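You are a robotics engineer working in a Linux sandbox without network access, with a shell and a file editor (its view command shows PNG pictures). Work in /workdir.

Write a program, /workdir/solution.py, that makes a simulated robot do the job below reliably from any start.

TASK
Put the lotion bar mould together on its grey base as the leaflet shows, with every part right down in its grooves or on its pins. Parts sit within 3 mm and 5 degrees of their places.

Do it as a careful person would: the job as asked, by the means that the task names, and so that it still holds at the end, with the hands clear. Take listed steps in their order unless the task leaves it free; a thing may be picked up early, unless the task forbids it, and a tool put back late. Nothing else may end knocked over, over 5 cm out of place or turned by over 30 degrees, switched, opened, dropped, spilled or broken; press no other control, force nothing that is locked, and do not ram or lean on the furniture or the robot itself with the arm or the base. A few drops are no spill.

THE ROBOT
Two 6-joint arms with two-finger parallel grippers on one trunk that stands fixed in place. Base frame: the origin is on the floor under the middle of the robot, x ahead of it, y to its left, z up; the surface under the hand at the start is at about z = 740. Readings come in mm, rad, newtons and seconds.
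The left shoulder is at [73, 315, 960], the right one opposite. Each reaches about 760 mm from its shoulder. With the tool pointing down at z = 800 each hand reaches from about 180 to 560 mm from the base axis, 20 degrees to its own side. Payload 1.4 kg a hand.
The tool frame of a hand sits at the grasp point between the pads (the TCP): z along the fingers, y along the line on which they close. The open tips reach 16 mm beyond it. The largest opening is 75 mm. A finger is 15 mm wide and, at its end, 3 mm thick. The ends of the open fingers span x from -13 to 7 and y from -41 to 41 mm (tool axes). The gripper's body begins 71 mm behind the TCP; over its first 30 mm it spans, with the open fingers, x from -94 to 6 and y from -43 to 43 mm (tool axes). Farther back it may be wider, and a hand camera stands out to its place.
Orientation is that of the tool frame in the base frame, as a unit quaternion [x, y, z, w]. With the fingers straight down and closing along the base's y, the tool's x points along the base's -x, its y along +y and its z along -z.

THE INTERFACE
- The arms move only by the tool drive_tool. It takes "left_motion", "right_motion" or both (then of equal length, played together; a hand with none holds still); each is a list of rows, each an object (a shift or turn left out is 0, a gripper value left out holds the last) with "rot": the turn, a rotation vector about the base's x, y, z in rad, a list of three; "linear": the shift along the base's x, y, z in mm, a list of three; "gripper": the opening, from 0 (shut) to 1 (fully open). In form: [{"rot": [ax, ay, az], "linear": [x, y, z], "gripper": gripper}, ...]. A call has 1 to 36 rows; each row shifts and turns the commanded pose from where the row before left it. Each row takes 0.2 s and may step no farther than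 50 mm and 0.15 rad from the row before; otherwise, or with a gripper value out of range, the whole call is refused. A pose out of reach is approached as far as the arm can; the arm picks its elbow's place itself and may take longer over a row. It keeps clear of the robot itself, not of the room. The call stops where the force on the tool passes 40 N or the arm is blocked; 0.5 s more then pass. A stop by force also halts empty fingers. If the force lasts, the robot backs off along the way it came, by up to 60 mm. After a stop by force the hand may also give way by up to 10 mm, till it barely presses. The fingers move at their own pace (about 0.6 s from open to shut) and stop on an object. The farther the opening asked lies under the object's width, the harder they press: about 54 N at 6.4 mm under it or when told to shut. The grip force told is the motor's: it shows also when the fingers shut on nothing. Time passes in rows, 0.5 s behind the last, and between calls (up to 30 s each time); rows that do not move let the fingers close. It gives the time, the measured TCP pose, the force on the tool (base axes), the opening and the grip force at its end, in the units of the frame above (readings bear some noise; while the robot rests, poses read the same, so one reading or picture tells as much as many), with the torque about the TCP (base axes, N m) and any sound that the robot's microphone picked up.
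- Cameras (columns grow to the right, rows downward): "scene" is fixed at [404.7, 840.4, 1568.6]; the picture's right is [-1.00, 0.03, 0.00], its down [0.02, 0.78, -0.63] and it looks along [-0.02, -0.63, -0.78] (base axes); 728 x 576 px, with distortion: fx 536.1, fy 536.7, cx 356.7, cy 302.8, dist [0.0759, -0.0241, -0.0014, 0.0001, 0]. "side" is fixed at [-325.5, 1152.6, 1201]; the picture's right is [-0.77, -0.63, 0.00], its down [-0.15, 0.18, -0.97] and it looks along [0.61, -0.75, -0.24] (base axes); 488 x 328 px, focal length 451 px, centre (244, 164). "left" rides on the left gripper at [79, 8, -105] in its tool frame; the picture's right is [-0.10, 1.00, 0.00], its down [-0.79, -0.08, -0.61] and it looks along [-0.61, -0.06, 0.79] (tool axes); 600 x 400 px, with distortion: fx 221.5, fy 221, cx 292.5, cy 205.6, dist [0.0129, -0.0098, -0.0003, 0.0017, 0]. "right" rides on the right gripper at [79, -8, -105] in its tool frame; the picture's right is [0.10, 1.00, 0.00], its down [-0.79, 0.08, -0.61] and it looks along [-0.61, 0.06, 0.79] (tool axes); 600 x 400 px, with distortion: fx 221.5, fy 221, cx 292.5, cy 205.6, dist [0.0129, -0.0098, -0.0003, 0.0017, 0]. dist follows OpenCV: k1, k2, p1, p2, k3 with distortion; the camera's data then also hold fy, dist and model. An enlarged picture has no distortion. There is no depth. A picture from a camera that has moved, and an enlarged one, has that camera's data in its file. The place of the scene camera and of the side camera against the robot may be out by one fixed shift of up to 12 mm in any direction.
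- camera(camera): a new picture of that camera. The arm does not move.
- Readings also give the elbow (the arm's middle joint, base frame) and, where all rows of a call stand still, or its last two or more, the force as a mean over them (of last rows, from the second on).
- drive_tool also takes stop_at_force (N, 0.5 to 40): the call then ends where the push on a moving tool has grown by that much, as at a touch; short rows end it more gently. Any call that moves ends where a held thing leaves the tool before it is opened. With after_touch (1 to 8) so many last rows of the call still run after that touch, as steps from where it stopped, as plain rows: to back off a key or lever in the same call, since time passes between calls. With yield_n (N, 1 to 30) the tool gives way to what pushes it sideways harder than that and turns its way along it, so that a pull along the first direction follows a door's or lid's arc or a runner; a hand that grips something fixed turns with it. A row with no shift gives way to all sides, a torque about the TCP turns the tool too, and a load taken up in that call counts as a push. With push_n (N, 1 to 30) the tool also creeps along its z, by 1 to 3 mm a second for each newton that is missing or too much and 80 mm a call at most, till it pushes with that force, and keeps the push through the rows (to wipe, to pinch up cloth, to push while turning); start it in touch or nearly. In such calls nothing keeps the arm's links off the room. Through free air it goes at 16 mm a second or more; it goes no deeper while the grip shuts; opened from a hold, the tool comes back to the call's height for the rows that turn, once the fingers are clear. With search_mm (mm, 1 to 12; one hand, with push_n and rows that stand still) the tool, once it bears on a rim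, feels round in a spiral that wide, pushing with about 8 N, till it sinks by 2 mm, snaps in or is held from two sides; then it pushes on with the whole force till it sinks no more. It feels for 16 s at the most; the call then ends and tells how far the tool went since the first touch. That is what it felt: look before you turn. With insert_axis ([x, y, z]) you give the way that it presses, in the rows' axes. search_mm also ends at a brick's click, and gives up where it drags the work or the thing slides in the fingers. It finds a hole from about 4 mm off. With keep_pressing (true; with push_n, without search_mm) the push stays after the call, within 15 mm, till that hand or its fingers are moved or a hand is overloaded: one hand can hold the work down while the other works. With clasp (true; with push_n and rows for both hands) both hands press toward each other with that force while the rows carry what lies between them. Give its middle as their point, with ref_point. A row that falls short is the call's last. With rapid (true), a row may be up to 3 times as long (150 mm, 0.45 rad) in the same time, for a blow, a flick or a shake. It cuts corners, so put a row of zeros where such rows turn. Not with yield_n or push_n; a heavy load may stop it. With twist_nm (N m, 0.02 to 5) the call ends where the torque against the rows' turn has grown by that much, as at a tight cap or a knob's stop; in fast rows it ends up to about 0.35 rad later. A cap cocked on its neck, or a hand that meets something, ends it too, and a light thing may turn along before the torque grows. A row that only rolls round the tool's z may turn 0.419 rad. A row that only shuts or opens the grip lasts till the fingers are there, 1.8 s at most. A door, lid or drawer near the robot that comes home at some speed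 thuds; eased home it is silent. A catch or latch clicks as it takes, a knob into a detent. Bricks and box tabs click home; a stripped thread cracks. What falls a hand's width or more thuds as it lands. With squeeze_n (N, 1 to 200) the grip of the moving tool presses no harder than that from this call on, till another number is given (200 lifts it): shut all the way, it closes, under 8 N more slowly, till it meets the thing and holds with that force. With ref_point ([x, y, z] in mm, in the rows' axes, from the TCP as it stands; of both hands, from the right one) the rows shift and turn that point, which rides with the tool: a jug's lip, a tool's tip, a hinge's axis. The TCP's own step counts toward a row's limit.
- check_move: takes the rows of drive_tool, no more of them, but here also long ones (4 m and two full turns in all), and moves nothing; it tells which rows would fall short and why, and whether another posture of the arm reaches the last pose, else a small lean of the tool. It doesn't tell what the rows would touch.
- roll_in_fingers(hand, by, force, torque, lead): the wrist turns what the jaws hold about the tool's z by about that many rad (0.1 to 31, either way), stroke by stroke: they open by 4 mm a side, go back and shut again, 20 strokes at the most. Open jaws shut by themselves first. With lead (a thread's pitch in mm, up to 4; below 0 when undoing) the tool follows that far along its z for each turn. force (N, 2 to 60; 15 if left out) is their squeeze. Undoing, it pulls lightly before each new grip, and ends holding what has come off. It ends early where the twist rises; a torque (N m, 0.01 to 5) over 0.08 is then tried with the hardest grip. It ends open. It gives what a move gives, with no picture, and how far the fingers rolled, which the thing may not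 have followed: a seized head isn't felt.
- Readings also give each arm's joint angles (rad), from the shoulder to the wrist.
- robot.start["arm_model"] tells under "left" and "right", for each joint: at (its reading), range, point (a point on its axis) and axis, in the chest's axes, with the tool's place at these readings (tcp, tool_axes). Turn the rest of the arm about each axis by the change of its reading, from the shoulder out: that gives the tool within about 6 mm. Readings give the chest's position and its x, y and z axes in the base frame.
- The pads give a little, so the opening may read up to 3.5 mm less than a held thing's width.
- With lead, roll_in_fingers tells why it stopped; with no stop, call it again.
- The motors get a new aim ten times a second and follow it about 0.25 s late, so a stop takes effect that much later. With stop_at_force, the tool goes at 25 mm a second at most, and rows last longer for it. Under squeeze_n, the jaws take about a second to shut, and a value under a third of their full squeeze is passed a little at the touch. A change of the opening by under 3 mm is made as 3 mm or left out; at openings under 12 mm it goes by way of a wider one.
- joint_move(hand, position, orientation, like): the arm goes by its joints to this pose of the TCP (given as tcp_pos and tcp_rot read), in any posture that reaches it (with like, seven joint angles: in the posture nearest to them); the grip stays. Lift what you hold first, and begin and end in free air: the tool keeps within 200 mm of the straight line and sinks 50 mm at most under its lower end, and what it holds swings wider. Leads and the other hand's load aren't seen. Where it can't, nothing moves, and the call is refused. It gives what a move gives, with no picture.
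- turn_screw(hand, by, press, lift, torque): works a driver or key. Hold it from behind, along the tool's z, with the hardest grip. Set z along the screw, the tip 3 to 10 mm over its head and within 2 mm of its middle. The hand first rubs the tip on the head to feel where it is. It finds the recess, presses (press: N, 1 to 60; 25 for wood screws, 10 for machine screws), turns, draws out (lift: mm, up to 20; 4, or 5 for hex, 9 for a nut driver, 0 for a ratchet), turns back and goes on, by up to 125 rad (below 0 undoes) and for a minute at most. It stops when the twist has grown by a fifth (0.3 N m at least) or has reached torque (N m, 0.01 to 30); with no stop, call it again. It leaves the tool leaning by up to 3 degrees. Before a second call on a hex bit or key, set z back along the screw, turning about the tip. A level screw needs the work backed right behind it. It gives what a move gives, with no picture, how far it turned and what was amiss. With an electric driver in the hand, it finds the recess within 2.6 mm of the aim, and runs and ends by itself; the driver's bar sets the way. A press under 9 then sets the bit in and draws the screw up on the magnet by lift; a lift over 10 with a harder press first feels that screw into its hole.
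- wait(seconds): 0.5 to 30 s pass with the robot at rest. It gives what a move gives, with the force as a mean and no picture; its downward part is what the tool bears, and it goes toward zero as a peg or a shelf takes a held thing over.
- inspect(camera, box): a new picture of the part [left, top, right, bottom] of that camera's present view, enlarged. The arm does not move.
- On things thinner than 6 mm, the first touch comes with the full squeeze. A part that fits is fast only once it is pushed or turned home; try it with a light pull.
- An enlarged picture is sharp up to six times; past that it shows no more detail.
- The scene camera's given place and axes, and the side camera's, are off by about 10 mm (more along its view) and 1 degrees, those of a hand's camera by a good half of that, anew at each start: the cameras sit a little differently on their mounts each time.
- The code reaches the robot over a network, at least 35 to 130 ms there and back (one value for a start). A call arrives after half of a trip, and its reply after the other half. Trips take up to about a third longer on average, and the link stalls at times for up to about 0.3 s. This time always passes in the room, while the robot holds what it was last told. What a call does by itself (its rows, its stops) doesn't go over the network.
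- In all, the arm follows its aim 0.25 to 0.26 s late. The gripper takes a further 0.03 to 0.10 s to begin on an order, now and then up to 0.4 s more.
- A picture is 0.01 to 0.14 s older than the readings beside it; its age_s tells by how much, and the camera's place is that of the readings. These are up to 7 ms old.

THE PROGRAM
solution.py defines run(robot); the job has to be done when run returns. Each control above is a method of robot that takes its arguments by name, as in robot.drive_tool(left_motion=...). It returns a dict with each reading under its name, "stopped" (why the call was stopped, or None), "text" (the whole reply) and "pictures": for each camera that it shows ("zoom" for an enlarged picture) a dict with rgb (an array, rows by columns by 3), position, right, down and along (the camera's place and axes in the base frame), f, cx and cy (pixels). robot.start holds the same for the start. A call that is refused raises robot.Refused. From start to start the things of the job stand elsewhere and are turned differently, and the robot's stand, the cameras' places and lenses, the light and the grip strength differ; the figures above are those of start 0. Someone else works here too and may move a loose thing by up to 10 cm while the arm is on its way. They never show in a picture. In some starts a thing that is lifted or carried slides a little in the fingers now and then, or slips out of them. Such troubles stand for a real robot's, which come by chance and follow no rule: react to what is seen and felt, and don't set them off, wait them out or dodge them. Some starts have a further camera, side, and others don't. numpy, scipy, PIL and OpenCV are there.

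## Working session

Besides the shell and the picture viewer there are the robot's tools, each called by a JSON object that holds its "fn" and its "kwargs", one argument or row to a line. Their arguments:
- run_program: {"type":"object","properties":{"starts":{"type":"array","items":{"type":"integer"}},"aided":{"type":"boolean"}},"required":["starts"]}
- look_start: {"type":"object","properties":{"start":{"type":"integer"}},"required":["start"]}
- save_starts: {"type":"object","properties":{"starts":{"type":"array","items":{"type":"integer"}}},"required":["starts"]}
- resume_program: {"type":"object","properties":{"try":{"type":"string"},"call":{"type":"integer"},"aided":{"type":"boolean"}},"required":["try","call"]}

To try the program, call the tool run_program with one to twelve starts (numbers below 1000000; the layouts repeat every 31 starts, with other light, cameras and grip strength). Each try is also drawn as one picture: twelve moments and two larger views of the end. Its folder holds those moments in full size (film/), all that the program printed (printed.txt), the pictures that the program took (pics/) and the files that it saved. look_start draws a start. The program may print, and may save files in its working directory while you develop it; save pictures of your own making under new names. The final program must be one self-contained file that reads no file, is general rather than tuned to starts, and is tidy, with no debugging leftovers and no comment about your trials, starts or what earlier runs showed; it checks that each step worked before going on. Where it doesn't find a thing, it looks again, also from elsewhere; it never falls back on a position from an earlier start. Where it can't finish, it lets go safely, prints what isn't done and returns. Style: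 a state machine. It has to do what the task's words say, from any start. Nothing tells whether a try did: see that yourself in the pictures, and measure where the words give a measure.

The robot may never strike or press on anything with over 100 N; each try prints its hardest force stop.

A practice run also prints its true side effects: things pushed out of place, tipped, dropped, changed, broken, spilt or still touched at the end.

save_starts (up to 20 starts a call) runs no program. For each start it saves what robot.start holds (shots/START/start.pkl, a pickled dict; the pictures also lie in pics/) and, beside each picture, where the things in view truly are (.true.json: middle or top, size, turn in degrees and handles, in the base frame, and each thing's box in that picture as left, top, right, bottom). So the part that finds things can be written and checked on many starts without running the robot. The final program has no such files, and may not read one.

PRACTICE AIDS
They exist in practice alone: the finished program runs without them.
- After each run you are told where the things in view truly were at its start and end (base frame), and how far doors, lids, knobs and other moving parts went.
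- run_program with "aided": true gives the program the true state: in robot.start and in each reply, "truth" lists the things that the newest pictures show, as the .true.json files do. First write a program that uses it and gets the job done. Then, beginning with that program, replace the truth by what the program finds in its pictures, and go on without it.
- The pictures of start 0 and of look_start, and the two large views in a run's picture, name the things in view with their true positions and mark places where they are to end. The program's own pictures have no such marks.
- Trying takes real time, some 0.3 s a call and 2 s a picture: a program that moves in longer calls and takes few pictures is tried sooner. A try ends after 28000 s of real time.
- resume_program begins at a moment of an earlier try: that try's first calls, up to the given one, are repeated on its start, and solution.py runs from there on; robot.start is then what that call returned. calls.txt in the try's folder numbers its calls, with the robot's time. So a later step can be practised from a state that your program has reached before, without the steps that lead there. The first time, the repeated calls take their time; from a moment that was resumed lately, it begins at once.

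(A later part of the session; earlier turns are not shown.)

```bash
cd /workdir; cat src/f_scene.py
```

```text
# ------------------------------------------------------------------ searching a picture for a shape

class EdgeField:
    """The directions of those edges in a view that known things do not explain, blurred more and less."""

    def __init__(self, view, known=None, scale=1.1):
        self.view = view
        across, down = (cv2.Sobel(view.image, cv2.CV_32F, *order) / 8 for order in ((1, 0), (0, 1)))
        cosine, sine = (across ** 2 - down ** 2).sum(2), 2 * (across * down).sum(2)
        power = np.hypot(cosine, sine)
        edges = cv2.Canny(view.image.astype(np.uint8), 10, 20, L2gradient=True) * (view.covered == 0)
        for pixel, normal in zip(known.pixels, known.normals) if known else ():
            along = 4 * normal[::-1] * (1, -1)
            cv2.line(edges, (pixel - along).round().astype(int), (pixel + along).round().astype(int), 0, 3)
        grain = cv2.medianBlur((60 * np.sqrt(power).clip(0, 4)).astype(np.uint8), 13) / 60
        clearness = np.clip(np.sqrt(power) / (1.5 + 2.5 * grain) - 0.6, 0, 1)
        doubled = np.dstack([cosine, sine]) * ((edges > 0) * clearness / (power + 1e-3))[..., None]
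        self.levels = []
        for blur in (max(2.0, 2.3 * scale), max(1.0, 0.8 * scale)):
            level = cv2.GaussianBlur(doubled, (0, 0), blur) * 2.4 * blur
            self.levels.append((level / np.maximum(1, np.linalg.norm(level, axis=2))[..., None]).astype(np.float32))

    def agreement(self, points, tangents, level):
        """From -1 to 1, how well the field runs along tangents at points; both are arrays (pose, axis, point)."""
        (x, y, z), (tx, ty, tz) = points.transpose(1, 0, 2), tangents.transpose(1, 0, 2)
        x, y = x / np.maximum(z, 1), y / np.maximum(z, 1)
        columns, rows = (v * np.float32(self.view.focal) + np.float32(c) for v, c in zip((x, y), self.view.centre))
        found = cv2.remap(self.levels[level], columns, rows, cv2.INTER_NEAREST)
        u, v = tx - x * tz, ty - y * tz
        return (found[..., 0] * (v * v - u * u) - found[..., 1] * 2 * u * v) / (u * u + v * v + 0.05)


class Template:
    """Tells how well some edge fields show a shape at many poses, given in the views' frame of reference."""

    MARKS = 110

    def __init__(self, shape, fields):
        self.shape, self.fields = shape, fields
        spans = shape.edges[:, 1] - shape.edges[:, 0]
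        weights = np.linalg.norm(spans, axis=1) ** 0.75
        marks = (np.arange(self.MARKS) + 0.5) * weights.sum() / self.MARKS
        edge = np.searchsorted(np.cumsum(weights), marks)
        self.tangents = spans[edge] / np.linalg.norm(spans[edge], axis=1)[:, None]
        self.points = shape.edges[edge, 1] - spans[edge] * ((np.cumsum(weights)[edge] - marks) / weights[edge])[:, None]
        self.on_faces = np.c_[self.points < shape.low + 1, self.points > shape.high - 1].T.astype(np.float32)

    def merit(self, turns, origins, level=0):
        """turns holds one rotation matrix for each origin, or a single one for all."""
        total = np.zeros(len(origins))
        for field in self.fields:
            seen, spots = field.view.to_camera[:3, :3] @ turns, apply(field.view.to_camera, origins)
            near = (abs(field.view.project(spots) - field.view.size / 2) < 0.6 * field.view.size).all(1)
            if near.any():
                seen, spots = seen[near if len(seen) > 1 else [0]].astype(np.float32), spots[near, :, None].astype(np.float32)
                eyes = -(seen * spots).sum(1)
                facing = np.c_[eyes < self.shape.low, eyes > self.shape.high].astype(np.float32) @ self.on_faces > 0
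                points, tangents = (seen @ v.T.astype(np.float32) for v in (self.points, self.tangents))
                agreement = field.agreement(spots + points, tangents, level)
                total[near] += (agreement * facing).sum(1) / np.sqrt(facing.sum(1) + 1)
        return total

    def best_of(self, found, count, apart):
        """The best few distinct poses among pairs of merit and pose."""
        places = []
        for _, place in sorted(found, key=lambda entry: -entry[0]):
            if len(places) < count and all(gap_between(place, other, self.shape.corners) > apart for other in places):
                places.append(place)
        return places

    def scan(self, attitudes, spots, rest_height, count):
        """The best poses among all attitudes at all spots (x, y)."""
        found = []
        for attitude in attitudes:
            origins = np.c_[spots, rest_height(attitude)] + attitude[:3, 3]
            merit = self.merit(attitude[None, :3, :3], origins)
            found += [(merit[k], shift(*origins[k] - attitude[:3, 3]) @ attitude) for k in np.argsort(-merit)[:8]]
        return self.best_of(found, count, 16)

    def refine(self, place, penalty, rng):
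        """Improve a pose by random draws that close in on the best ones. Returns merit and pose."""
        middle, axis = apply(place, self.shape.middle), place[:3, :3] @ self.shape.axis
        covariance = np.diag(spread((3, 3, 5), 0.3 * 1000 / np.linalg.norm(self.shape.high - self.shape.low) + 1.5) ** 2)
        covariance[:3, :3] += 4 ** 2 * np.outer(axis, axis)
        covariance[3:, 3:] += (10 * DEG) ** 2 * np.outer(axis, axis)
        mean = np.zeros(6)
        for level in (0, 0, 0, 1, 1, 1, 1, 1):
            draws = np.r_[[mean], rng.multivariate_normal(mean, covariance, 300)]
            turns = Rotation.from_rotvec(draws[:, 3:]).as_matrix() @ place[:3, :3]
            origins = middle + draws[:, :3] - turns @ self.shape.middle
            merit = self.merit(turns, origins, level) - penalty(turns, origins)
            order = np.argsort(-merit)
            mean, covariance = draws[order[:3]].mean(0), 0.7 * np.cov(draws[order[:24]].T) + 0.3 * covariance
        return merit[order[0]], pose(origins[order[0]], turn_of(turns[order[0]]))


def attitudes_of(shape):
    """Ways in which a part may have come to rest, each with its middle over the origin."""
    if shape is POST:
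        turns = [turned(z=heading) @ turned(y=pitch) for pitch, step, end in ((0, 15, 90), (90, 10, 180), (40, 20, 360))
                 for heading in range(0, end, step)]
    else:
        rolls = range(0, 180, 30 if shape in (TEAL, PINK) else 45)
        turns = [turned(z=heading) @ turned(roll) for roll in rolls for heading in range(0, 180, 5)]
    return [turn @ shift(*-shape.middle) for turn in turns]


def lookalikes(shape):
    """Moves that keep a part's rough outline but not its details."""
    if shape is POST:
        return [shift(z=POST_TOP) @ turned(180)]
    return [shape.upside_down] * (shape in (TEAL, PINK)) + [shift(2 * GROOVE_AT), shift(-2 * GROOVE_AT)] * (shape is not BAR)


def on_details(shape, points):
    """Which edge points lie on those details: a post's pin, a divider's slots."""
    if shape is POST:
        return points[:, 2] > POST_TOP + 1
    return (abs(abs(points[:, 0]) - GROOVE_AT) < 3) & (shape in (TEAL, PINK))


def same_place(shape, first, second):
    return min(gap_between(first @ relabel, second, shape.corners) for relabel in shape.symmetries) < 7


def grid(xs, ys):
    return np.stack(np.meshgrid(xs, ys), -1).reshape(-1, 2).astype(float)


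# ------------------------------------------------------------------ the scene

def distances_to(shape, place, points):
    """The distances from some points to a solid; those over 15 mm are rough."""
    local = apply(inverse(place), points)
    distances = np.linalg.norm(np.maximum(np.maximum(shape.low - local, local - shape.high), 0), axis=1)
    near = distances < 15
    outside = np.maximum(np.maximum(shape.boxes[:, 0] - local[near, None], local[near, None] - shape.boxes[:, 1]), 0)
    distances[near] = np.minimum(15, np.linalg.norm(outside, axis=2).min(1))
    return distances


def sway(shape):
    """By how many degrees a part turns about its axes in its seat."""
    return np.array((0.7, 0.7, 1.2) if shape is POST else (0.7, 0.05, 0.2))


class Scene:
    """The board, the base and the fourteen parts, as the cameras have seen them."""

    LEAFLET = Shape("leaflet", [], [box((200 + 0.25 * z, 450), (-230, 200), (z - 20, z + 30)) for z in range(0, 300, 50)])

    def __init__(self, belief, arms, overseer):
        self.belief, self.arms, self.overseer = belief, arms, overseer
        self.board = Body(belief, BOARD, None, shift(500, 0, TABLE_HEIGHT + BOARD_HEIGHT),
                          spread((300, 300, 4), (0.1, 0.1, 30)))
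        self.base = Body(belief, BASE, self.board, np.eye(4), spread((1, 1, 0.05), (0.02, 0.02, 0.5)))
        self.parts = [Body(belief, shape, self.board, place, spread((0.7, 0.7, 0.2), (0.3, 0.1, 0.5)))
                      for shape, place in STOWED]
        self.camera, self.views, self.latest = None, [], None
        self.doubted = set()  # parts that some picture has failed to show where they were believed to be
        self.failed_at = []  # poses of the tool at which taking a part, or setting it down, went wrong

    def bodies(self):
        return [self.base, self.board] + [part for part in self.parts if not part.lost]

    def other(self, arm):
        return self.arms[arm is self.arms[0]]

    def on_board(self, place):
        return inverse(self.board.pose()) @ place

    def photograph(self, camera, focus=None):
        """Take a whole picture, and an enlarged one around the focus if there is one."""
        self.camera, self.views = camera, [camera.picture()]
        if focus is not None:
            self.views.append(camera.picture(camera.region_around(focus)))
        pieces = [(arm, apply(inverse(camera.pose()), piece)) for arm in self.arms for piece in arm.pieces(camera)]
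        for view in self.views:
            view.cover([piece for arm, piece in pieces if arm is camera.parent or piece[:, 2].min() > 20])

    def mould(self):
        return [self.base] + [part for part in self.parts if part.seat is not None and not part.lost]

    def can_stray(self, part):
        """A part cannot leave unnoticed while it is held, or while one of a later step is seated against it."""
        order = list(dict(STEPS))
        return part.parent not in self.arms and (part.seat is None or not any(
            distances_to(part.shape, part.seat, apply(other.seat, np.r_[other.shape.corners, other.shape.core])).min() < 7
            for other in self.mould()[1:] if order.index(other.shape) > order.index(part.shape)))

    def fit(self):
        """Fit the scene to the latest pictures; tells whether they bear it out."""
        bodies = self.bodies()
        loose = [body for body in bodies if body.parent is not None and (body.deviations() > spread(1.5, 1.5)).any()]
        anchors = [body for body in bodies if body not in loose and body.parent not in loose + self.arms]
        self.latest = Fit(self.belief, self.camera, self.views, bodies, [part for part in self.parts if part.lost])
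        self.latest.run(anchors)
        shown, match = agreement(self.mould())
        return (shown < 120 or match > 0.22) and any(
            shown > 30 and match > least for (shown, match), least in ((agreement(anchors), 0.42), (agreement(bodies), 0.55)))

    def unsettle(self, amount):
        """Allow that a hand's camera looks another way than was believed, or that things have moved."""
        if self.camera.parent:
            self.belief.loosen(self.camera.parent.columns[6:], np.full(6, amount * DEG))
        else:
            self.board.loosen((5 * amount, 5 * amount, 0), (0, 0, 0.6 * amount))
        if amount > 0.5:
            self.base.loosen((4 * amount, 4 * amount, 0), (0, 0, 1.5 * amount))

    def look(self, camera, focus=None):
        """Take pictures and update all that they show."""
        self.photograph(camera, focus)
        for body in [self.base] + self.parts:
            body.loosen((0.05, 0.05, 0.01), (0.01, 0.01, 0.03))
        held = camera.parent and (camera.parent.held or self.other(camera.parent).held)
        if held:
            held.loosen((0.06, 0.03, 0.06), (0.05, 0.1, 0.05))
        before = self.belief.save()
        for amount in (0, 0.5, 1.0, 2.0):
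            self.unsettle(amount)
            start = self.belief.save()
            if self.fit():
                break
            self.belief.restore(before)
        else:
            raise Trouble("the pictures do not match the kit")
        self.recapture(start)
        if held:
            self.follow(held)
        self.doubted |= {part for part in self.bodies()[2:] if part.in_full_view() and part.match < 0.2}

    def recapture(self, start):
        """Fit anew from a start, with more freedom for the parts that match badly; keep that if it is clearly better."""
        strays = [part for part in self.bodies()[2:] if part.parent not in self.arms and part.match < 0.5
                  and (part.in_full_view() if part.seat is None else part.in_view())]
        shown, match = agreement(strays)
        best, to_beat = self.belief.save(), max(0.45, match + 0.15)
        for mm in (1.6, 2.0, 3.0) if strays else ():
            self.belief.restore(start)
            self.unsettle(0.1 * mm)
            for part in strays:
                if part.seat is None:
                    part.loosen(mm, mm)
                else:
                    part.rattle(part.seat, (mm, mm, 0.4), 2 * sway(part.shape), memory=0)
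            if self.fit() and agreement(strays)[0] > 0.6 * shown and agreement(strays)[1] > to_beat:
                best, to_beat = self.belief.save(), agreement(strays)[1]
            if to_beat > 0.7:
                break
        self.belief.restore(best)

    def follow(self, part):
        """Take it that a held part has swung between the pads, or else slid, if the pictures then fit better."""
        start, place = self.belief.save(), part.local
        best, to_beat = start, part.match + 0.08
        guesses = [(0.5, 0, 0)] + [(3.3, slide, 0) for slide in (0, 5, 10)]
        guesses += [(3.3, 4, sign * swing) for swing in (9, 19, 31) for sign in (1, -1)]
        for count, (play, slide, swing) in enumerate(guesses if part.in_view() else ()):
            part.local = PAD @ shift(z=slide) @ turned(y=swing) @ inverse(PAD) @ place
            part.loosen((play, 0.2, play), (0.4, 4.5, 0.4), inverse(part.local) @ PAD)
            moved = self.fit() and gap_between(place, part.local, part.shape.corners) > 1.5
            if moved and part.in_view() and part.match > to_beat:
                best, to_beat = self.belief.save(), part.match + 0.04
            self.belief.restore(start)
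            if to_beat > (0.64 if count else 0.9):
                break
        self.belief.restore(best)

    def jostle(self):
        """Allow for the play of the mould when something has touched it."""
        self.base.loosen((0.25, 0.25, 0.02), (0.02, 0.02, 0.1))
        for part in self.parts:
            if part.seat is not None:
                part.rattle(part.seat, (0.5, 0.5, 0.08), sway(part.shape))

    def calibrate(self, arm):
        """Find how the camera sits on the hand from its picture of the open fingers."""
        fingers = Body(self.belief, finger_outline(arm.width), arm, np.eye(4), spread(0.05, 0.03))
        view, before = arm.camera.picture(np.tile(arm.camera.frame_size, 2) * (0.2, 0.3, 0.8, 0.9)), self.belief.save()
        Fit(self.belief, arm.camera, [view], [fingers]).run([fingers])
        if fingers.match < 0.75:
            self.belief.restore(before)
        return fingers.match >= 0.75

    def placed(self, view, reference):
        """A copy of one of the latest views that has a body for its frame of reference."""
        view = copy.copy(view)
        view.to_camera = inverse(self.camera.pose()) @ reference.pose()
        return view

    def locate_base(self, reach, turn):
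        """Search the latest whole picture for the base, within so many mm and degrees of its believed place."""
        base, before = self.base, self.belief.save()
        template = Template(BASE, [EdgeField(self.placed(self.views[0], base))])
        spots = grid(*[np.arange(-reach, reach + 1, 5)] * 2)
        places = template.scan([turned(z=a) for a in range(-turn, turn + 1, 4)], spots, lambda _: np.zeros(len(spots)), 4)
        for place in places:
            self.belief.observe(base.against(self.camera), np.r_[place[:3, 3], turn_of(place)], spread(8, 3))
            if self.fit() and agreement(self.mould())[1] > 0.33 and not self.board.refuted():
                return True
            self.belief.restore(before)
        return False

    def clearances(self, points, without=()):
        """The distances from some points to the nearest of the table, the leaflet and the things on the board."""
        board = self.board.pose()
        gaps = [apply(inverse(board), points)[:, 2] + BOARD_HEIGHT, distances_to(self.LEAFLET, board, points)]
        return np.min(gaps + [distances_to(body.shape, body.pose(), points) for body in self.bodies()
                              if body not in without and body.parent not in self.arms], 0)

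    def clearance(self, points, without=()):
        return self.clearances(points, without).min()

    def area(self, spot, half_x, half_y):
        """The corners of a patch of the board, up to the height of the parts."""
        return apply(self.board.pose() @ shift(*spot), list(itertools.product((-half_x, half_x), (-half_y, half_y), (0, 50))))


SURVEY_SPOTS = ((0, 220), (0, 420), (0, -280), (-60, 0))

# place: on the board; match: the share of its edges that is seen; parallax: between the views of it, in degrees
Guess = namedtuple("Guess", "score place match parallax")


class Finder:
    """Searches for lost parts in views that were taken from several sides while nothing moved."""

    def __init__(self, scene):
        self.scene, self.views = scene, []

    def keep_view(self):
        """Keep the latest picture, leaving out the leaflet and whatever lies before the table."""
        view = self.scene.placed(self.scene.views[-1], self.scene.board)
        for corners in (box((215, 330), (-230, 200), (-BOARD_HEIGHT, 150)), box((-400, -195), 700, (-10, -BOARD_HEIGHT))):
            points = apply(view.to_camera, np.concatenate([np.linspace(*edge, 30) for edge in np.array(box_edges(corners))]))
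            if (points[:, 2] > 40).any():
                view.covered = view.covered.copy()
                cv2.fillConvexPoly(view.covered, cv2.convexHull(view.project(points[points[:, 2] > 40]).astype(np.int32)), 1)
        self.views.append(view)
        del self.views[len(SURVEY_SPOTS):-3]

    def _height_map(self):
        """The height above the board of whatever is uppermost, as a function of points."""
        scene = self.scene
        corner, heights = np.array([-500, -750]), np.full((750, 500), -BOARD_HEIGHT, np.float32)
        solids = [apply(scene.on_board(body.pose()), list(itertools.product(*solid.T))) for body in scene.bodies()
                  if body.parent not in scene.arms for solid in body.shape.boxes]
        for solid in sorted(solids, key=lambda points: points[:, 2].max()):
            outline = cv2.convexHull(((solid[:, :2] - corner) / 2).round().astype(np.int32))
            cv2.fillConvexPoly(heights, outline, solid[:, 2].max())

        def height_at(points):
            columns, rows = np.moveaxis(np.clip((points[..., :2] - corner) / 2 + 0.5, 0, (499, 749)).astype(int), -1, 0)
            return heights[rows, columns]
        return height_at

    def _template(self, shape, spot):
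        scene, fields = self.scene, []
        shapes, places = zip(*((body.shape, scene.on_board(body.pose())) for body in scene.bodies()))
        for view in self.views:
            scale = view.focal / np.linalg.norm(apply(view.to_camera, (*spot, 0)))
            fields.append(EdgeField(view, Samples(view, shapes, places, len(shapes)), scale))
        return Template(shape, fields)

    def _candidates(self, template, spots, attitudes):
        shape, height_at, rng = template.shape, self._height_map(), np.random.default_rng(0)
        hull = np.concatenate([np.linspace(*edge, 14) for edge in np.array(box_edges((shape.low, shape.high)))
                               if (edge[1] - edge[0]) @ shape.axis])

        def rest_height(attitude):
            middles = apply(attitude, shape.middle + np.outer((-0.3, 0, 0.3), shape.high * shape.axis))
            return np.median([height_at(spots + middle[:2]) for middle in middles], 0) - apply(attitude, shape.corners)[:, 2].min()

        def unsupported(turns, origins):
            points = origins[:, None] + hull @ turns.transpose(0, 2, 1)
            gaps = points[..., 2] - height_at(points)
            return 0.2 * np.maximum(gaps.min(1) - 1.5, 0) + 0.6 * np.clip(-gaps - 1, 0, 6).mean(1)

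        seeds = template.scan(attitudes, spots, rest_height, 30)
        return template.best_of([template.refine(seed, unsupported, rng) for seed in seeds], 8, 4)

    def _has_wrong_colour(self, part):
        """The two kinds of divider differ in little but their colour."""
        colours = [np.zeros((1, 3))]
        for view in self.views:
            points = apply(view.to_camera @ part.local, part.shape.core)
            if view.shows(points).any():
                colours.append(view.colours(view.project(points[view.shows(points)])[None])[0])
        redness = np.median(np.concatenate(colours) @ (1, -1, 0))
        return (part.shape is TEAL and redness > 20) or (part.shape is PINK and redness < -10)

    def _trial(self, part, place):
        """Fit a part from a first guess, without keeping the result."""
        scene, shape = self.scene, part.shape
        before, others = scene.belief.save(), scene.bodies()
        part.put(scene.board, place, 1.5, 1.5 + 2.5 * shape.axis)
        fit = Fit(scene.belief, scene.board, self.views, [part], others)
        fit.run([])
        details = fit.gather("weights") * on_details(shape, fit.gather("points"))
        score = (part.match - 0.4) * np.sqrt(part.shown) + details @ (fit.borne_out - 0.4) / np.sqrt(details.sum() + 1)
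        rays = np.array([inverse(samples.view.to_camera)[:3, 3] - part.local[:3, 3]
                         for samples in fit.samples if samples.weights.sum() > 25]).reshape(-1, 3)
        rays /= np.linalg.norm(rays, axis=1)[:, None]
        guess = Guess(score, part.local, part.match, np.arccos((rays @ rays.T).min(initial=1.0).clip(-1, 1)) / DEG)
        if (scene.clearances(apply(part.pose(), shape.core)) <= 0).mean() > 0.2 or self._has_wrong_colour(part):
            guess = guess._replace(score=0.0, match=0.0)
        scene.belief.restore(before)
        return guess

    def best_guess(self, part, spot, reach, attitudes):
        """The likeliest place of a part: where it was, in a seat, or in some attitude within reach of a spot."""
        scene, spots = self.scene, grid(np.arange(-200, 215, 4.5), np.arange(-560, 600, 4.5))
        spots = spots[np.linalg.norm(spots - spot, axis=1) < reach]
        expected = [scene.on_board(part.pose())] + [scene.base.local @ seat for seat in dict(STEPS)[part.shape]]
        guesses = [self._trial(part, place) for place in expected]
        guesses = [guess._replace(score=guess.score * (1.5 if same_place(part.shape, guess.place, place) else 1))
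                   for guess, place in zip(guesses, expected)]
        guesses += [self._trial(part, place) for place in self._candidates(self._template(part.shape, spot), spots, attitudes)]
        guesses.sort(key=lambda guess: -guess.score)
        guesses += [self._trial(part, guess.place @ move) for guess in guesses[:3] for move in lookalikes(part.shape)]
        return max(guesses, key=lambda guess: guess.score)

    def adopt(self, part, guess):
        part.put(self.scene.board, guess.place, 1.4, 1.4 + 2 * part.shape.axis)
        part.lost, part.seat = False, None
```

```bash
cd /workdir; cat src/g_plan.py
```

```text
# ------------------------------------------------------------------ grasps

# For fitting each shape: the height of the fingertips on it, and where along it they may take hold.
GRIP_HEIGHT = {POST: 33.0, WALL: 22.0, TEAL: 25.0, PINK: 27.0, BAR: -4.0}
GRIP_SPOTS = {POST: (-2.0,), WALL: (-14, -40, -58, 2), TEAL: (-14, -40, -58, 2), PINK: (-3, 3),
              BAR: (-14, -32, 2)}
LEANS = (12, 18, 24, 29, 5, -3, -12)

# local: the tool in the part's frame; width: of the part between the fingers; depth: how far they reach down it
Grasp = namedtuple("Grasp", "cost local width depth kind")


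def tool_at_tip(tip, lean):
    """The tool with its fingertips at a frame, leaning by so many degrees to point along its x."""
    return tip @ turned(y=180 - lean) @ shift(-1.8, 0, -FINGERTIP)


def tip_of(tool):
    return apply(tool, (1.8, 0, FINGERTIP))


def retreat(tool):
    """The steepest way up that keeps a part between the fingers."""
    way = np.array([0, 0, 1.0]) - tool[2, 1] * tool[:3, 1]
    return way / np.linalg.norm(way)


def drawn_back(tool, distance):
    return shift(*distance * retreat(tool)) @ tool


def stands(shape, place):
    return max((place @ relabel)[2, 2] for relabel in shape.symmetries) > np.cos(9 * DEG)


@functools.cache
def fitting_grasps(shape):
    """Grasps from above, across the thickness, with the camera over one end."""
    grasps = []
    for (index, relabel), spot, lean in itertools.product(enumerate(shape.symmetries), GRIP_SPOTS[shape], LEANS):
        grasps.append(Grasp(0.1 * abs(spot - GRIP_SPOTS[shape][0]) + 0.012 * (lean - LEANS[0]) ** 2,
                            relabel @ tool_at_tip(shift(spot, 0, GRIP_HEIGHT[shape]), lean),
                            2 * shape.high[1], shape.high[2] - GRIP_HEIGHT[shape], (index, lean > 15)))
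    return sorted(grasps, key=lambda grasp: grasp.cost)


def rescue_grasps(shape, place):
    """Grasps across any two long faces of a part."""
    size, up, grasps = shape.high - shape.low, place[2, :3], []
    middle, spots = ((0, 0, POST_TOP / 2), (0, -10, 10, -18, 18)) if shape is POST else (shape.middle, range(-72, 73, 12))
    for across, top in itertools.permutations(np.flatnonzero(shape.axis == 0)):
        if abs(up[across]) > 0.92:
            continue
        full = min(size[top] - 0.6, 22)
        depths = (full + 4, full) if full < 10 else (full, 0.7 * full, 6.0)
        for sense, spot, depth, lean in itertools.product((1, -1), spots, depths, (0, 10, 20, 29, 38, -10, -20, -28)):
            x, z = sense * shape.axis, np.copysign(1, up[top]) * np.eye(3)[top]
            frame = pose(middle, turn_of(np.c_[x, np.cross(z, x), z]))
            tip = shift(spot, 0, size[top] / 2 - depth + PAD_HALF * abs(np.sin(lean * DEG)))
            cost = 12 + 0.03 * abs(spot) + 0.004 * (lean - 5) ** 2 + 30 / depth + 8 * up[across] ** 2
            kind = (across, sense, np.sign(lean - 5) * (1 + (lean > 25)) if shape is POST else int(spot / 40))
            grasps.append(Grasp(cost, frame @ tool_at_tip(tip, lean), size[across], depth, kind))
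    return sorted(grasps, key=lambda grasp: grasp.cost)


def askew(shape, grasp, tilt):
    """The tool of a grasp, rolled about the part's length: shutting the fingers rolls the part after it."""
    pivot = shift(*apply(grasp.local, (0, 0, FINGERTIP - grasp.depth / 2)))
    return pivot @ turned(*tilt * shape.axis) @ inverse(pivot) @ grasp.local


@functools.cache
def gripper_points(side, width):
    """Points all over the fingers, the gripper's body and the camera."""
    points = [(79, 8 * side, -105) + 15 * np.array(list(itertools.product((-1, 0, 1), repeat=3))),
              [(x, y, z) for x, y, z in itertools.product(range(-94, 9, 10), range(-50, 51, 10), range(-54, -160, -20))
               if x == -94 or abs(y) == 50 or z == -54]]
    for z in np.arange(FINGERTIP, -55, -4):
        back, inner, outer = (np.interp(-z, -FINGER[:, 0], column) for column in FINGER.T[1:])
        xs = np.linspace(min(back, -PAD_HALF), PAD_HALF, int((PAD_HALF - back) / 4) + 3)
        points.append([(x, sign * (width / 2 + y), z) for x in xs for y in (inner, outer) for sign in (-1, 1)])
    return np.concatenate(points)


def strain(arm, tools, slack=0.0):
    """A cost that grows as the poses come near the limits of the arm."""
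    margin = np.inf
    for tool in tools:
        margin = min(margin, arm.kinematics.margin(arm.kinematics.solve(tool)))
        if margin < 1 - 3 * slack:
            return np.inf
    return max(0.0, 20 - margin) ** 2 / 12


# ------------------------------------------------------------------ planning

# A pick starts a part on its way to a seat. A move is what the hand does next with the part that
# it holds: "fit" it, "set_down" at a rest, or "hand_over" from a pose of the tool to another grasp.
Pick = namedtuple("Pick", "cost part arm grasp approach opening seat", defaults=[None] * 6)
Move = namedtuple("Move", "cost state goal relabel grasp", defaults=[None] * 4)


def cheapest(*options):
    return min(options, key=lambda option: option.cost)


class Planner:
    """Finds hands and grasps that bring a part to one seat, in reach and clear of all else.

    A thorough planner also takes parts askew, lays them flat, and hands them from hand to hand.
    """

    CARRY_HEIGHT, RUN_UP = 92.0, 70.0
    REST_COST, HAND_OVER_COST, FAILURE_COST = 22.0, 35.0, 15.0

    def __init__(self, scene, seat, thorough):
        self.scene, self.seat, self.thorough = scene, seat, thorough
        self.known = {}

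    def _once(self, method, *arguments):
        key = (method.__name__, *((a.round(3) + 0.0).tobytes() if isinstance(a, np.ndarray) else a for a in arguments))
            self.known[key] = method(*arguments)

    def holding(self, arm, part, tool, opening, least=1.5, slack=0.0):
        """The cost of bringing a tool to a pose at a part, at least so many mm clear of the rest."""
        rise = max(0.0, self.CARRY_HEIGHT + 15 - tip_of(self.scene.on_board(tool))[2])
        cost = strain(arm, (tool, shift(z=rise) @ tool), slack) if tool[2, 2] < -0.3 else np.inf
        if cost == np.inf:
            return cost
        points, way = apply(tool, gripper_points(arm.side, opening)), retreat(tool)
        gap = self.scene.clearance(points, [part])
        if gap < least - slack:
            return np.inf
        gap = min(gap + 4, self.scene.clearance(np.r_[points + 5 * way, points + 16 * way], [part]))
        cost += self.FAILURE_COST * sum(gap_between(tool, failed, 50 * np.eye(3)) < 12 for failed in self.scene.failed_at)
        return np.inf if gap < least - slack else cost + max(0.0, 6 - gap) ** 2

    def seating(self, arm, part, local, slack=0.0):
        """The move that fits a part, if it is held from above and across its thickness."""
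        shape, base = part.shape, self.scene.base.pose()
        for relabel in shape.symmetries:
            hold = inverse(relabel) @ local
            if max(hold[0, 0], hold[2, 2]) < -0.78 and tip_of(hold)[0] < 25:
                if shape is BAR:
                    hold = shift(z=max(0.0, 4 - tip_of(hold)[2])) @ hold
                goals = [self.seat @ turn for turn in shape.symmetries if turn[2, 2] > 0]
                return cheapest(*(Move(self.holding(arm, part, base @ goal @ hold, 2 * shape.high[1] + 8, 1.5, slack),
                                       "fit", goal, relabel) for goal in goals))
        return Move(np.inf)

    def meetings(self, giver):
        """Poses over the board in which a hand can offer a part to the other, with their costs."""
        found, (board_x, _, board_z) = [], self.scene.board.pose()[:3, 3]
        for back, y, tilt, bearing, roll in itertools.product((140, 80), (-70, 70), (45, 30, 60), range(-30, 151, 30),
                                                              range(0, 360, 30)):
            tip = shift(board_x - back, y, board_z + 150) @ turned(z=-giver.side * bearing)
            tool = tool_at_tip(tip @ turned(y=-tilt) @ turned(z=roll), 0)
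            found.append((strain(giver, [tool]), tool))
        return sorted((entry for entry in found if entry[0] < 8), key=lambda entry: entry[0])

    def hand_over(self, giver, part, local, width):
        """The best way to pass a part to a grasp of the other hand that can fit it."""
        taker, best = self.scene.other(giver), Move(np.inf)
        fingers = cKDTree(apply(local, gripper_points(giver.side, width + 14)))
        for grasp in fitting_grasps(part.shape):
            cost = self.HAND_OVER_COST + grasp.cost + self._once(self.seating, taker, part, grasp.local).cost
            way = [grasp.local @ shift(z=-back) for back in (0, 25, self.RUN_UP)]
            points = np.concatenate([apply(tool, gripper_points(taker.side, grasp.width + 18)) for tool in way])
            if cost > best.cost - 3 or fingers.query(points, distance_upper_bound=12)[0].min() < 12:
                continue
            for offer, tool in self._once(self.meetings, giver):
                place = tool @ inverse(local)
                tools = [place @ way[0], place @ way[2]]
                if cost + offer < best.cost - 1 and tools[0][2, 2] < -0.45 and self.is_high(part.shape, place):
                    total = cost + offer + strain(taker, tools)
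                    if total < best.cost and self.room(giver, tool, tools) > 45:
                        best = Move(total, "hand_over", tool, None, grasp)
        return best

    def room(self, giver, offer, tools):
        """The least room between the arms, with the taker at its tools and the giver on its way from an offer to its side."""
        taker = self.scene.other(giver)
        postures = np.linspace(giver.solve(offer), giver.solve(giver.aside), 12)[:7]
        return min(giver.gap_to(taker, joints, other) for other in map(taker.solve, tools) for joints in postures)

    def is_high(self, shape, place):
        return apply(self.scene.on_board(place), shape.corners)[:, 2].min() > self.CARRY_HEIGHT

    def rests(self, part):
        """Free places where a part can wait for another grasp."""
        scene, shape = self.scene, part.shape
        base, board = scene.base.pose(), scene.board.pose()
        spots = [base @ shift(x, y, BASE_TOP) for x in (-40, 10) for y in (-45, 0, 45)]
        attitudes = [np.eye(4)]
        if self.thorough:
            spots += [board @ shift(x, y) for x in (-100, -20) for y in (-250, -170, 170, 250)]
            attitudes += [turned(90), turned(-90)] * (shape is not BAR)
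        places = [base @ shift(x, 0, RIM) @ ACROSS for x in (-48, 0, 48)] if shape is BAR else []
        for spot, heading, attitude in itertools.product(spots, range(0, 180, 45), attitudes):
            corners = apply(attitude, shape.corners)
            places.append(spot @ turned(z=heading) @ shift(*-corners.mean(0)[:2], -corners[:, 2].min()) @ attitude)
        outline = np.concatenate([np.linspace(*edge, 20) for edge in np.array(box_edges((shape.low, shape.high)))])
        return [place for place in places if scene.clearance(apply(place, outline) + (0, 0, 9), [part]) > 8]

    def grasps(self, part, place):
        """All hands and grasps for a part at a place, the likeliest first."""
        upright = stands(part.shape, place)
        grasps = fitting_grasps(part.shape) * int(upright)
        if self.thorough or not upright or part.shape is BAR:
            grasps = grasps + rescue_grasps(part.shape, place)
        return [(arm, grasp) for grasp in grasps if (place @ grasp.local)[2, 2] < -0.3 for arm in self.scene.arms]

    def take(self, part, place, arm, grasp):
        """The best way to set the open fingers around a part for one grasp."""
        best, upright = Pick(np.inf), stands(part.shape, place)
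        tilts = (0, 11, -11, 22, -22) if self.thorough and (part.shape is WALL or not upright) else (0,)
        for tilt, play in itertools.product(tilts, (14, 8)):
            cost, sine = grasp.cost + 0.5 * (14 - play) + 0.8 * abs(tilt), abs(np.sin(tilt * DEG))
            if cost < best.cost and grasp.width * sine < 0.5 * grasp.depth:
                approach, opening = askew(part.shape, grasp, tilt), grasp.width + 1.2 * sine * grasp.depth + play
                tool = drawn_back(place @ approach, 2.0 * (grasp.depth < 10))
                cost += self.holding(arm, part, tool, opening, 1.5 if grasp.depth > 14 else 0.3)
                best = cheapest(best, Pick(cost, part, arm, grasp, approach, opening, self.seat))
        return best

    def variety(self, part, place):
        """The best pick of each kind."""
        picks = {}
        for arm, grasp in self.grasps(part, place):
            known = picks.get((arm, grasp.kind), Pick(np.inf))
            if grasp.cost < known.cost - 2:
                picks[arm, grasp.kind] = cheapest(known, self.take(part, place, arm, grasp))
        return sorted((pick for pick in picks.values() if pick.cost < np.inf), key=lambda pick: pick.cost)

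    def direct(self, part, place):
        """The best pick at a place that needs no rest on its way."""
        best = Pick(np.inf)
        for arm, grasp in self.grasps(part, place):
            onward = self._once(self.seating, arm, part, grasp.local).cost if grasp.cost < best.cost else np.inf
            if grasp.cost + onward < best.cost:
                pick = self.take(part, place, arm, grasp)
                best = cheapest(best, pick._replace(cost=pick.cost + onward))
        for pick in self._once(self.variety, part, place) if self.thorough and best.cost > self.HAND_OVER_COST else []:
            if pick.cost + self.HAND_OVER_COST < best.cost - 5:
                move = self._once(self.hand_over, pick.arm, part, pick.grasp.local, pick.grasp.width)
                best = cheapest(best, pick._replace(cost=pick.cost + move.cost))
        return best

    def landings(self, arm, part, local, width, slack=0.0):
        """The moves that bring a held part to a rest, each with that rest."""
        to_base = inverse(self.scene.base.pose())
        for place, relabel in itertools.product(self._once(self.rests, part), part.shape.symmetries):
            cost = self.REST_COST + self.holding(arm, part, place @ relabel @ local, width + 8, 0.2, slack)
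            yield Move(cost, "set_down", to_base @ place @ relabel), place

    def resting(self, arm, part, local, width, bound, slack=0.0):
        """The best move to a rest from which the part can be fitted, if it costs less than a bound."""
        options, best = [], Move(np.inf)
        for move, place in self.landings(arm, part, local, width, slack):
            flat = not stands(part.shape, place)
            if flat or part.shape not in (TEAL, PINK):
                options.append((move.cost + self.HAND_OVER_COST * flat, move, place))
        for least, move, place in sorted(options, key=lambda option: option[0]):
            if least >= min(bound, best.cost - 8):
                break
            best = cheapest(best, move._replace(cost=move.cost + self._once(self.direct, part, place).cost))
        return best

    def anywhere(self, arm, part, local, width):
        """The easiest move to a rest, whatever may come after."""
        return cheapest(Move(np.inf), *(move for move, _ in self.landings(arm, part, local, width, 1.0)))

    def pick(self, parts):
        """The best start for bringing one of the parts to the seat."""
        best = cheapest(*(self.direct(part, part.pose()) for part in parts))
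        if best.cost > self.REST_COST:
            picks = [pick for part in parts for pick in self._once(self.variety, part, part.pose())]
            for pick in sorted(picks, key=lambda pick: pick.cost):
                if pick.cost + self.REST_COST < best.cost - 8:
                    move = self.resting(pick.arm, pick.part, pick.grasp.local, pick.grasp.width, best.cost - pick.cost)
                    best = cheapest(best, pick._replace(cost=pick.cost + move.cost))
        return best

    def onward(self, arm, part, local, width):
        """The best next move for a part as it has come to lie in the fingers."""
        best = self.seating(arm, part, local, 1.0)
        if best.cost > self.REST_COST + 25:
            if self.thorough:
                best = cheapest(best, self.hand_over(arm, part, local, width))
            best = cheapest(best, self.resting(arm, part, local, width, best.cost, 1.0))
        return best
```

```bash
cd /workdir; cat src/h_skills.py
```

```text
# ------------------------------------------------------------------ moving about and looking

CRUISE_HEIGHT = 100.0


def corners_of(body):
    return apply(body.pose(), body.shape.corners)


class Mover:
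    """Takes the hands from place to place, over the kit and out of each other's way."""

    def __init__(self, scene):
        self.scene, self.arms = scene, scene.arms
        self.out = set()

    def floor(self):
        return self.scene.board.pose()[2, 3] + CRUISE_HEIGHT

    def travel(self, goals, opening=None, staying=()):
        """Bring each arm named to its goal, or straight over it; any other one retires."""
        for arm in self.out - set(goals) - set(staying):
            self.retire(arm)
        self.out |= set(goals)
        if goals:
            drive({arm: arm.rows_along(arm.high_path(goal, self.floor()), opening) for arm, goal in goals.items()})

    def retire(self, arm):
        drive({arm: arm.rows_along(arm.high_path(arm.aside, self.floor()))})
        self.out.discard(arm)

    def servo(self, arm, target, tolerance, part):
        """Move and look at a part until the tool is at a target that is worked out anew after each look."""
        for _ in range(3):
            arm.glide(target())
            self.watch(arm, part)
            if gap_between(arm.pose(), target(), [(-20, 0, FINGERTIP), (20, 0, FINGERTIP)]) < tolerance:
                return

    def watch(self, arm, part, focus=None):
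        self.scene.look(arm.camera, corners_of(part) if focus is None else focus)
        if part.refuted():
            part.lost = not isinstance(part.parent, Arm)
            raise Trouble(f"the {part.shape.name} is not where it was")

    def parking_place(self, arm):
        """Out at the side, and on past the fixed camera, where the arm hides the least from it."""
        foot = arm.kinematics.points[0]
        x, y, _ = self.scene.overseer.pose()[:3, 3] - foot
        bearing = np.clip(np.arctan2(arm.side * y, x) / DEG + 20, 80, 130)
        tip = shift(*foot[:2], self.floor() + 120) @ turned(z=arm.side * bearing) @ shift(275)
        return tool_at_tip(tip @ turned(z=-40 * arm.side), 0)

    def park(self):
        goals = {arm: self.parking_place(arm) for arm in self.arms}
        self.travel({arm: goal for arm, goal in goals.items() if gap_between(arm.pose(), goal, np.zeros(3)) > 30})
        self.out.clear()

    def viewpoint(self, arm, spot, aside):
        """A pose from which a hand's camera sees a spot of the board beyond the fingertips, or None."""
        spot = apply(self.scene.board.pose(), (*spot, 0))
        away = spot - arm.kinematics.points[0]
        heading = turned(z=np.arctan2(away[1], away[0]) / DEG + aside)
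        for back, height, lean in ((50, 140, 10), (90, 140, 20), (130, 140, 28), (180, 150, 36)):
            tool = tool_at_tip(shift(*spot) @ heading @ shift(-back, 0, height), lean)
            if strain(arm, [tool]) < 20 and self.scene.clearance(apply(tool, gripper_points(arm.side, FULL_OPENING))) > 14:
                return tool
        return None

    def face(self, spots, outward):
        """Turn the cameras of some hands on spots of the board, from so many degrees farther out than straight ahead."""
        goals = {arm: self.viewpoint(arm, spot, -arm.side * outward) for arm, spot in spots.items()}
        if any(goal is None for goal in goals.values()):
            raise Trouble("a hand cannot get a view of the board")
        self.travel(goals)

    def peer(self, spot, aside):
        """Look at a spot of the board from one side; tells whether a hand could get there."""
        y = apply(self.scene.board.pose(), (*spot, 0))[1]
        for arm in sorted(self.arms, key=lambda arm: -arm.side * y):
            tool = self.viewpoint(arm, spot, aside)
            if tool is not None:
                self.travel({arm: tool}, FULL_OPENING)
                self.scene.look(arm.camera, self.scene.area(spot, 120, 120))
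                return True
        return False


# ------------------------------------------------------------------ taking and leaving a part

def close_on(scene, arm, part, grasp, approach):
    """Shut the fingers; from then on the part lies flat against the pads, midway between them."""
    arm.grip(0)
    if not arm.feels(grasp.width):
        raise Trouble(f"the fingers did not close on the {part.shape.name}")
    part.rebase(arm)
    part.local = inverse(grasp.local) @ approach @ part.local
    part.loosen((0.5, 1.5, 0.5), (2, 1, 2), inverse(part.local) @ PAD)
    arm.held, arm.grasp = part, grasp
    flush = part.local @ grasp.local
    rows = adjoint(inverse(PAD)) @ arm.against(part)
    scene.belief.observe(rows[[1, 3, 5]], (apply(flush, PAD[:3, 3])[1], *turn_of(flush)[[0, 2]]),
                         (0.5, 0.6 * DEG, 0.6 * DEG))


def take(mover, pick):
    """Grasp the part and draw it straight up. On a thin part the fingertips first feel for the ground."""
    arm, part, grasp = pick.arm, pick.part, pick.grasp

    def above(height):
        return lambda: drawn_back(part.pose() @ pick.approach, height)

    mover.travel({arm: above(grasp.depth + 40)()}, pick.opening)
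    part.loosen(0.7, 0.7)
    mover.watch(arm, part)
    mover.servo(arm, above(grasp.depth + 9), 2.6, part)
    mover.servo(arm, above(0), 2.0, part)
    if grasp.depth < 10:
        arm.glide(above(-2.5)(), pace=1.5, free=False)
    close_on(mover.scene, arm, part, grasp, pick.approach)
    mover.watch(arm, part)
    arm.glide(shift(z=16) @ arm.pose(), pace=4, free=False)


def leave(mover, arm, drop):
    """Let the arm relax, open the fingers a little and draw them up. The part may sink by up to drop mm."""
    scene, part = mover.scene, arm.held
    arm.glide(arm.pose(), free=False)
    scene.jostle()
    scene.look(arm.camera, corners_of(part))
    part.rebase(scene.base)
    arm.held = None
    arm.grip(max(arm.grasp.width + 8, 13))
    part.local = shift(z=-drop / 2) @ part.local
    part.loosen((0.5, 0.5, 0.2 + drop / 2), (1, 0.1 + drop / 4, 1))
    scene.jostle()
    scene.look(arm.camera, corners_of(part))
    arm.glide(drawn_back(arm.pose(), arm.grasp.depth + 12))
    part.loosen((0.5, 0.5, 0.2), (1, 0.2, 1))
    mover.watch(arm, part)


def set_down(mover, arm, goal):
    """Lower the held part on to a rest, given in the base's frame."""
    part = arm.held

    def above(height):
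        return lambda: shift(z=height) @ mover.scene.base.pose() @ goal @ inverse(part.local)

    mover.travel({arm: above(0)()})
    mover.scene.look(arm.camera, corners_of(part))
    mover.servo(arm, above(8), 2.5, part)
    arm.glide(above(-2)(), pace=2.5, free=False)
    mover.watch(arm, part)
    if gap_between(part.pose(), mover.scene.base.pose() @ goal, part.shape.middle) > 12:
        raise Trouble(f"the {part.shape.name} does not come to rest")


def hand_over(mover, giver, offer, grasp):
    """Hold the part out in the air, and take it from there with the other hand."""
    scene, part, taker = mover.scene, giver.held, mover.scene.other(giver)

    def behind(distance):
        return lambda: part.pose() @ grasp.local @ shift(z=-distance)

    mover.travel({giver: offer})
    mover.watch(giver, part)
    mover.travel({taker: behind(Planner.RUN_UP)()}, grasp.width + 18, staying=[giver])
    scene.look(taker.camera, corners_of(part))
    for distance, tolerance in ((grasp.depth + 12, 3.0), (0, 2.5)):
        mover.servo(taker, behind(distance), tolerance, part)
    close_on(scene, taker, part, grasp, grasp.local)
    giver.held = None
    giver.grip(giver.grasp.width + 14)
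    part.loosen(1.0, 1.5)
    giver.glide(giver.pose() @ shift(z=-giver.grasp.depth - 45), pace=6)
    mover.watch(taker, part)


# ------------------------------------------------------------------ fitting a part

def swirl(place, count):
    """Poses that ease a part up from a place where it hangs, and go once round it under a growing push."""
    angles = 2.4 * count + np.arange(9) * np.pi / 3
    radii = min(2.5 + count, 6) * np.array([0.5, 1, 1, 1, 1, 1, 1, 0.7, 0])
    heights = (2, -1, -2, -2.5, -3, -3.5, -4, -4.5, -3 - 2 * min(count, 4))
    return [shift(*offset) @ place for offset in zip(radii * np.cos(angles), radii * np.sin(angles), heights)]


class Fitter:
    """Brings the held part to a goal in the base's frame, looking after every move."""

    def __init__(self, mover, arm, goal):
        self.mover, self.scene, self.arm, self.goal = mover, mover.scene, arm, goal
        self.part = arm.held

    def place(self):
        """Where the part is, in the frame of its goal."""
        return inverse(self.scene.base.pose() @ self.goal) @ self.part.pose()

    def tool_for(self, place):
        return self.scene.base.pose() @ self.goal @ place @ inverse(self.part.local)

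    def jostle(self):
        self.scene.jostle()

    def focus(self):
        return corners_of(self.part)

    def move(self, *places, pace=2.5, free=False):
        self.arm.glide(*map(self.tool_for, places), pace=pace, free=free)
        if not free:
            self.jostle()
        self.mover.watch(self.arm, self.part, self.focus())

    def arrive(self):
        self.mover.travel({self.arm: self.tool_for(np.eye(4))})
        self.mover.watch(self.arm, self.part)

    def hover(self, place, tolerance):
        """Come to rest at a pose in free air; place is a function that gives it."""
        for _ in range(4):
            self.move(place(), pace=6, free=True)
            if gap_between(self.place(), place(), self.part.shape.corners) < tolerance:
                return

    def height(self, end):
        """How high an end (-1 or 1) of the part's underside is over its goal."""
        return apply(self.place(), (end * self.part.shape.high[0], 0, 0))[2]

    def push_home(self, leeway):
        """Press the part down and swirl it where it hangs; tells whether it got down.

        Fingertips that reach below a bar stop short on the wall, and the bar drops the last bit.
        A part that still hangs after a swirl, by less than the leeway, is likewise left to its own weight.
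        """
        floor, hung = max(0.0, 3.5 - tip_of(inverse(self.part.local))[2]), 0
        for count in range(9):
            before = self.place()[2, 3]
            self.move(*swirl(shift(z=before), hung) if hung else [shift(z=0.6 * floor - 3)], pace=3.5)
            if max(self.height(-1), self.height(1)) < max(floor + 1, leeway * (1 if count else 0.6)):
                return True
            height = self.place()[2, 3]
            hung = 0 if hung and height < before - 2 else hung + 1
            if hung > (2 if height < 12 else 4):
                break
        return False


class PostFitter(Fitter):
    """Dips one corner of a post into the socket, slides it to the socket's corner, and stands the post up."""

    DEPTH = BASE_TOP - SOCKET_FLOOR

    def tilted(self, aside, height, tilt=4.0):
        return (shift(aside - POST_HALF, aside - POST_HALF, self.DEPTH + height) @ turned(tilt, -tilt)
                @ shift(POST_HALF, POST_HALF))

    def has_entered(self):
        return self.place()[2, 3] < self.DEPTH - 2.5

    def fit(self):
        self.arrive()
        self.move(self.tilted(1.0, 14), pace=10, free=True)
        for count in range(9):
            self.hover(lambda: self.tilted(1.0, 4), 1.8)
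            self.move(self.tilted(1.0, -3), self.tilted(-2.5, -4), self.tilted(-1.5, -7, 1.0), pace=1.5)
            if count and not self.has_entered():
                self.move(*swirl(shift(z=self.place()[2, 3] - 2), count // 2), pace=3.5)
            if self.has_entered() and self.push_home(4.0):
                return
            self.move(shift(z=self.DEPTH + 5 - self.place()[2, 3]) @ self.place())
        raise Trouble("the post does not find its socket")


class SpanFitter(Fitter):
    """Enters the near end of a long part (-1, the camera's side) into its support, then the far end (1).

    The supports lean outwards easily, so an end can also come down beside its groove and wedge them apart.
    """

    # The height of the supports' mouths; how far the near end first keeps back, and the far end up; the leeway.
    WAYS = {WALL: (WALL_HEIGHT, 1.5, 15, 4.5), TEAL: (WALL_HEIGHT, 0.8, 15, 9.0), PINK: (WALL_HEIGHT, 0.8, 15, 9.0),
            BAR: (PIN_TOP - POST_TOP, 0.0, 9, 4.5)}

    def __init__(self, mover, arm, goal):
        super().__init__(mover, arm, goal)
        self.entry, self.back_off, self.rise, self.leeway = self.WAYS[self.part.shape]
        self.grooved = self.part.shape is not BAR

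    def support(self, end):
        shape, spot = WALL if self.part.shape in (TEAL, PINK) else POST, apply(self.goal, (end * SOCKET_AT, 0, 0))
        return min((body for body in self.scene.mould() if body.shape is shape),
                   key=lambda body: np.linalg.norm(body.seat[:3, 3] - spot))

    def mouth(self, end):
        """The middle of a support where the part enters it, as the support now leans."""
        support = self.support(end)
        return apply(inverse(self.goal) @ support.local @ inverse(support.seat) @ self.goal, (end * SOCKET_AT, 0, self.entry))

    def bites(self, end, least):
        """Whether an end reaches at least so many mm into its groove."""
        level = np.clip(self.entry - self.height(end), 0, self.entry)
        tip = apply(self.place(), (end * self.part.shape.high[0], 0, level))
        return not self.grooved or WALL_HALF - end * (self.mouth(end)[0] - tip[0]) > least

    def jostle(self):
        super().jostle()
        support = self.support(-1)
        if self.grooved:
            support.loosen((0.2, 0.2, 0.05), (1.5, 1.5, 0.5) if support.shape is POST else (1, 0, 0.2))

    def focus(self):
        corners = self.part.shape.corners
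        return np.r_[apply(self.part.pose(), corners[corners[:, 0] < 0]),
                     apply(self.scene.base.pose() @ self.goal, [self.mouth(-1), self.mouth(1)])]

    def entering(self, end, along, near, far):
        """The part with its ends so high over their mouths, and shifted along from the mouth of one end."""
        start, span = self.mouth(-1), self.mouth(1) - self.mouth(-1)
        x = self.mouth(end)[0] - (end + 1) * SOCKET_AT + along
        return (shift(x, start[1], self.entry + near) @ turned(z=np.arctan2(span[1], span[0]) / DEG)
                @ turned(y=(near - far) / (2 * SOCKET_AT) / DEG) @ shift(SOCKET_AT))

    def enter(self, end, goal, tries):
        """Push to a goal that has one end of the part inside its support; tells whether that end went down."""
        for count in range(tries):
            hanging = shift(z=self.height(end) - apply(goal, (end * self.part.shape.high[0], 0, 0))[2]) @ goal
            self.move(*swirl(hanging, count) if count else [], goal, pace=3.5 if count else 2.5)
            if self.height(end) < self.entry - 2.5:
                return True
        return False

    def line_up(self):
        """Bring the far end over its mouth; tells whether the near end has kept to its groove."""
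        wiggle, lag = [np.eye(4)], np.zeros(2)
        for _ in range(4):
            goal = self.entering(1, -0.4 * self.grooved, -7, 5)
            nudged = goal @ shift(lag[0] - SOCKET_AT) @ turned(z=lag[1] / (2 * SOCKET_AT) / DEG) @ shift(SOCKET_AT)
            self.move(*(offset @ nudged for offset in wiggle))
            error = (apply(goal, (SOCKET_AT, 0, 0)) - apply(self.place(), (SOCKET_AT, 0, 0)))[:2]
            if not self.bites(-1, 1.5):
                wiggle, lag = [shift(-1.5, 3), shift(-1.5, -3), np.eye(4)], np.zeros(2)
            elif abs(error).max() > 1.15:
                wiggle, lag = [np.eye(4)], lag + 0.5 * np.clip(error, -1.5, 1.5)
            else:
                break
        return self.bites(-1, 1.5)

    def fit(self):
        self.arrive()
        for _ in range(4):
            self.hover(lambda: self.entering(-1, self.back_off, 4, 4 + self.rise), 2.2)
            if (self.enter(-1, self.entering(-1, self.back_off, -6, self.rise - 6), 2) and self.line_up()
                    and self.enter(1, self.entering(1, -0.4 * self.grooved, -8 - 1.5 * self.grooved, -6), 3)
                    and self.push_home(self.leeway) and self.bites(-1, 1.15) and self.bites(1, 0.9)):
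                return
            self.move(shift(z=self.entry + 5 - min(self.height(-1), self.height(1))) @ self.place())
        raise Trouble(f"the {self.part.shape.name} does not go in")


# ------------------------------------------------------------------ sliding the base

def slide_base(mover, contacts, way_in, goal):
    """Set both shut hands against the base and slide it along the board's x to a goal.

    contacts holds each tool's pose in the base's frame; way_in is the last shift towards it.
    """
    scene, arms, base = mover.scene, mover.arms, mover.scene.base
    sense = np.sign(goal[0, 3] - base.local[0, 3])

    def move(place, rows):
        drive({arm: arm.rows_along([arm.solve(blend(arm.pose(), place @ contacts[arm], share)) for share in eased(rows)])
               for arm in arms})

    def look():
        for arm in arms:
            scene.look(arm.camera)

    def hands():
        return sum(tip_of(arm.pose()) for arm in arms) / 2

    mover.travel({arm: base.pose() @ shift(*-way_in) @ contacts[arm] for arm in arms}, 0)
    look()
    for height, rows in ((12, 8), (0, 4)):
        move(base.pose() @ shift(*-way_in + (0, 0, height)), rows)
        look()
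    unloaded = [arm.shortfall.copy() for arm in arms]
    move(base.pose(), 5)
    look()
    for arm in arms:
        touching = tip_of(inverse(base.pose()) @ arm.pose()) - tip_of(contacts[arm])
        contacts[arm] = shift(5 * sense, touching[1], touching[2]) @ contacts[arm]
    for _ in range(10):
        left = (goal[0, 3] - base.local[0, 3]) * sense
        if left < 8:
            break
        before = hands()
        move(scene.board.pose() @ blend(base.local, goal, min(1.0, 30 / left)), 7)
        base.local = scene.on_board(shift(*(hands() - before)[:2]) @ base.pose())
        base.loosen((4, 3, 0.5), (0.3, 0.8, 1.5))
        with contextlib.suppress(Trouble):
            look()
    for arm, shortfall in zip(arms, unloaded):
        arm.shortfall, contacts[arm] = shortfall, inverse(base.pose()) @ arm.pose()
    move(base.pose() @ shift(*-way_in - (3 * sense, 0, 0)), 5)
    flat = shift(*base.local[:2, 3]) @ turned(z=heading_of(base.local))
    base.put(scene.board, flat, (3, 3, 0.1), (0.05, 0.05, 1.2))
    look()


def draw_base(mover, goal):
    """Hook a fingertip into each near socket and draw the base towards the robot."""
    contacts = {arm: tool_at_tip(shift(-SOCKET_AT, arm.side * SOCKET_AT, BASE_TOP - 9) @ turned(z=-90 * arm.side), 25)
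                for arm in mover.arms}
    slide_base(mover, contacts, np.array([0, 0, -16.0]), goal)


def return_base(mover):
    """Push the base back to its place by its near side."""
    contacts = {arm: shift(-BASE_HALF - 3, arm.side * 85, 14) @ turned(y=-25) @ tool_at_tip(turned(z=-90 * arm.side), 18)
                for arm in mover.arms}
    mover.travel({})
    slide_base(mover, contacts, np.array([12.0, 0, 0]), np.eye(4))
```

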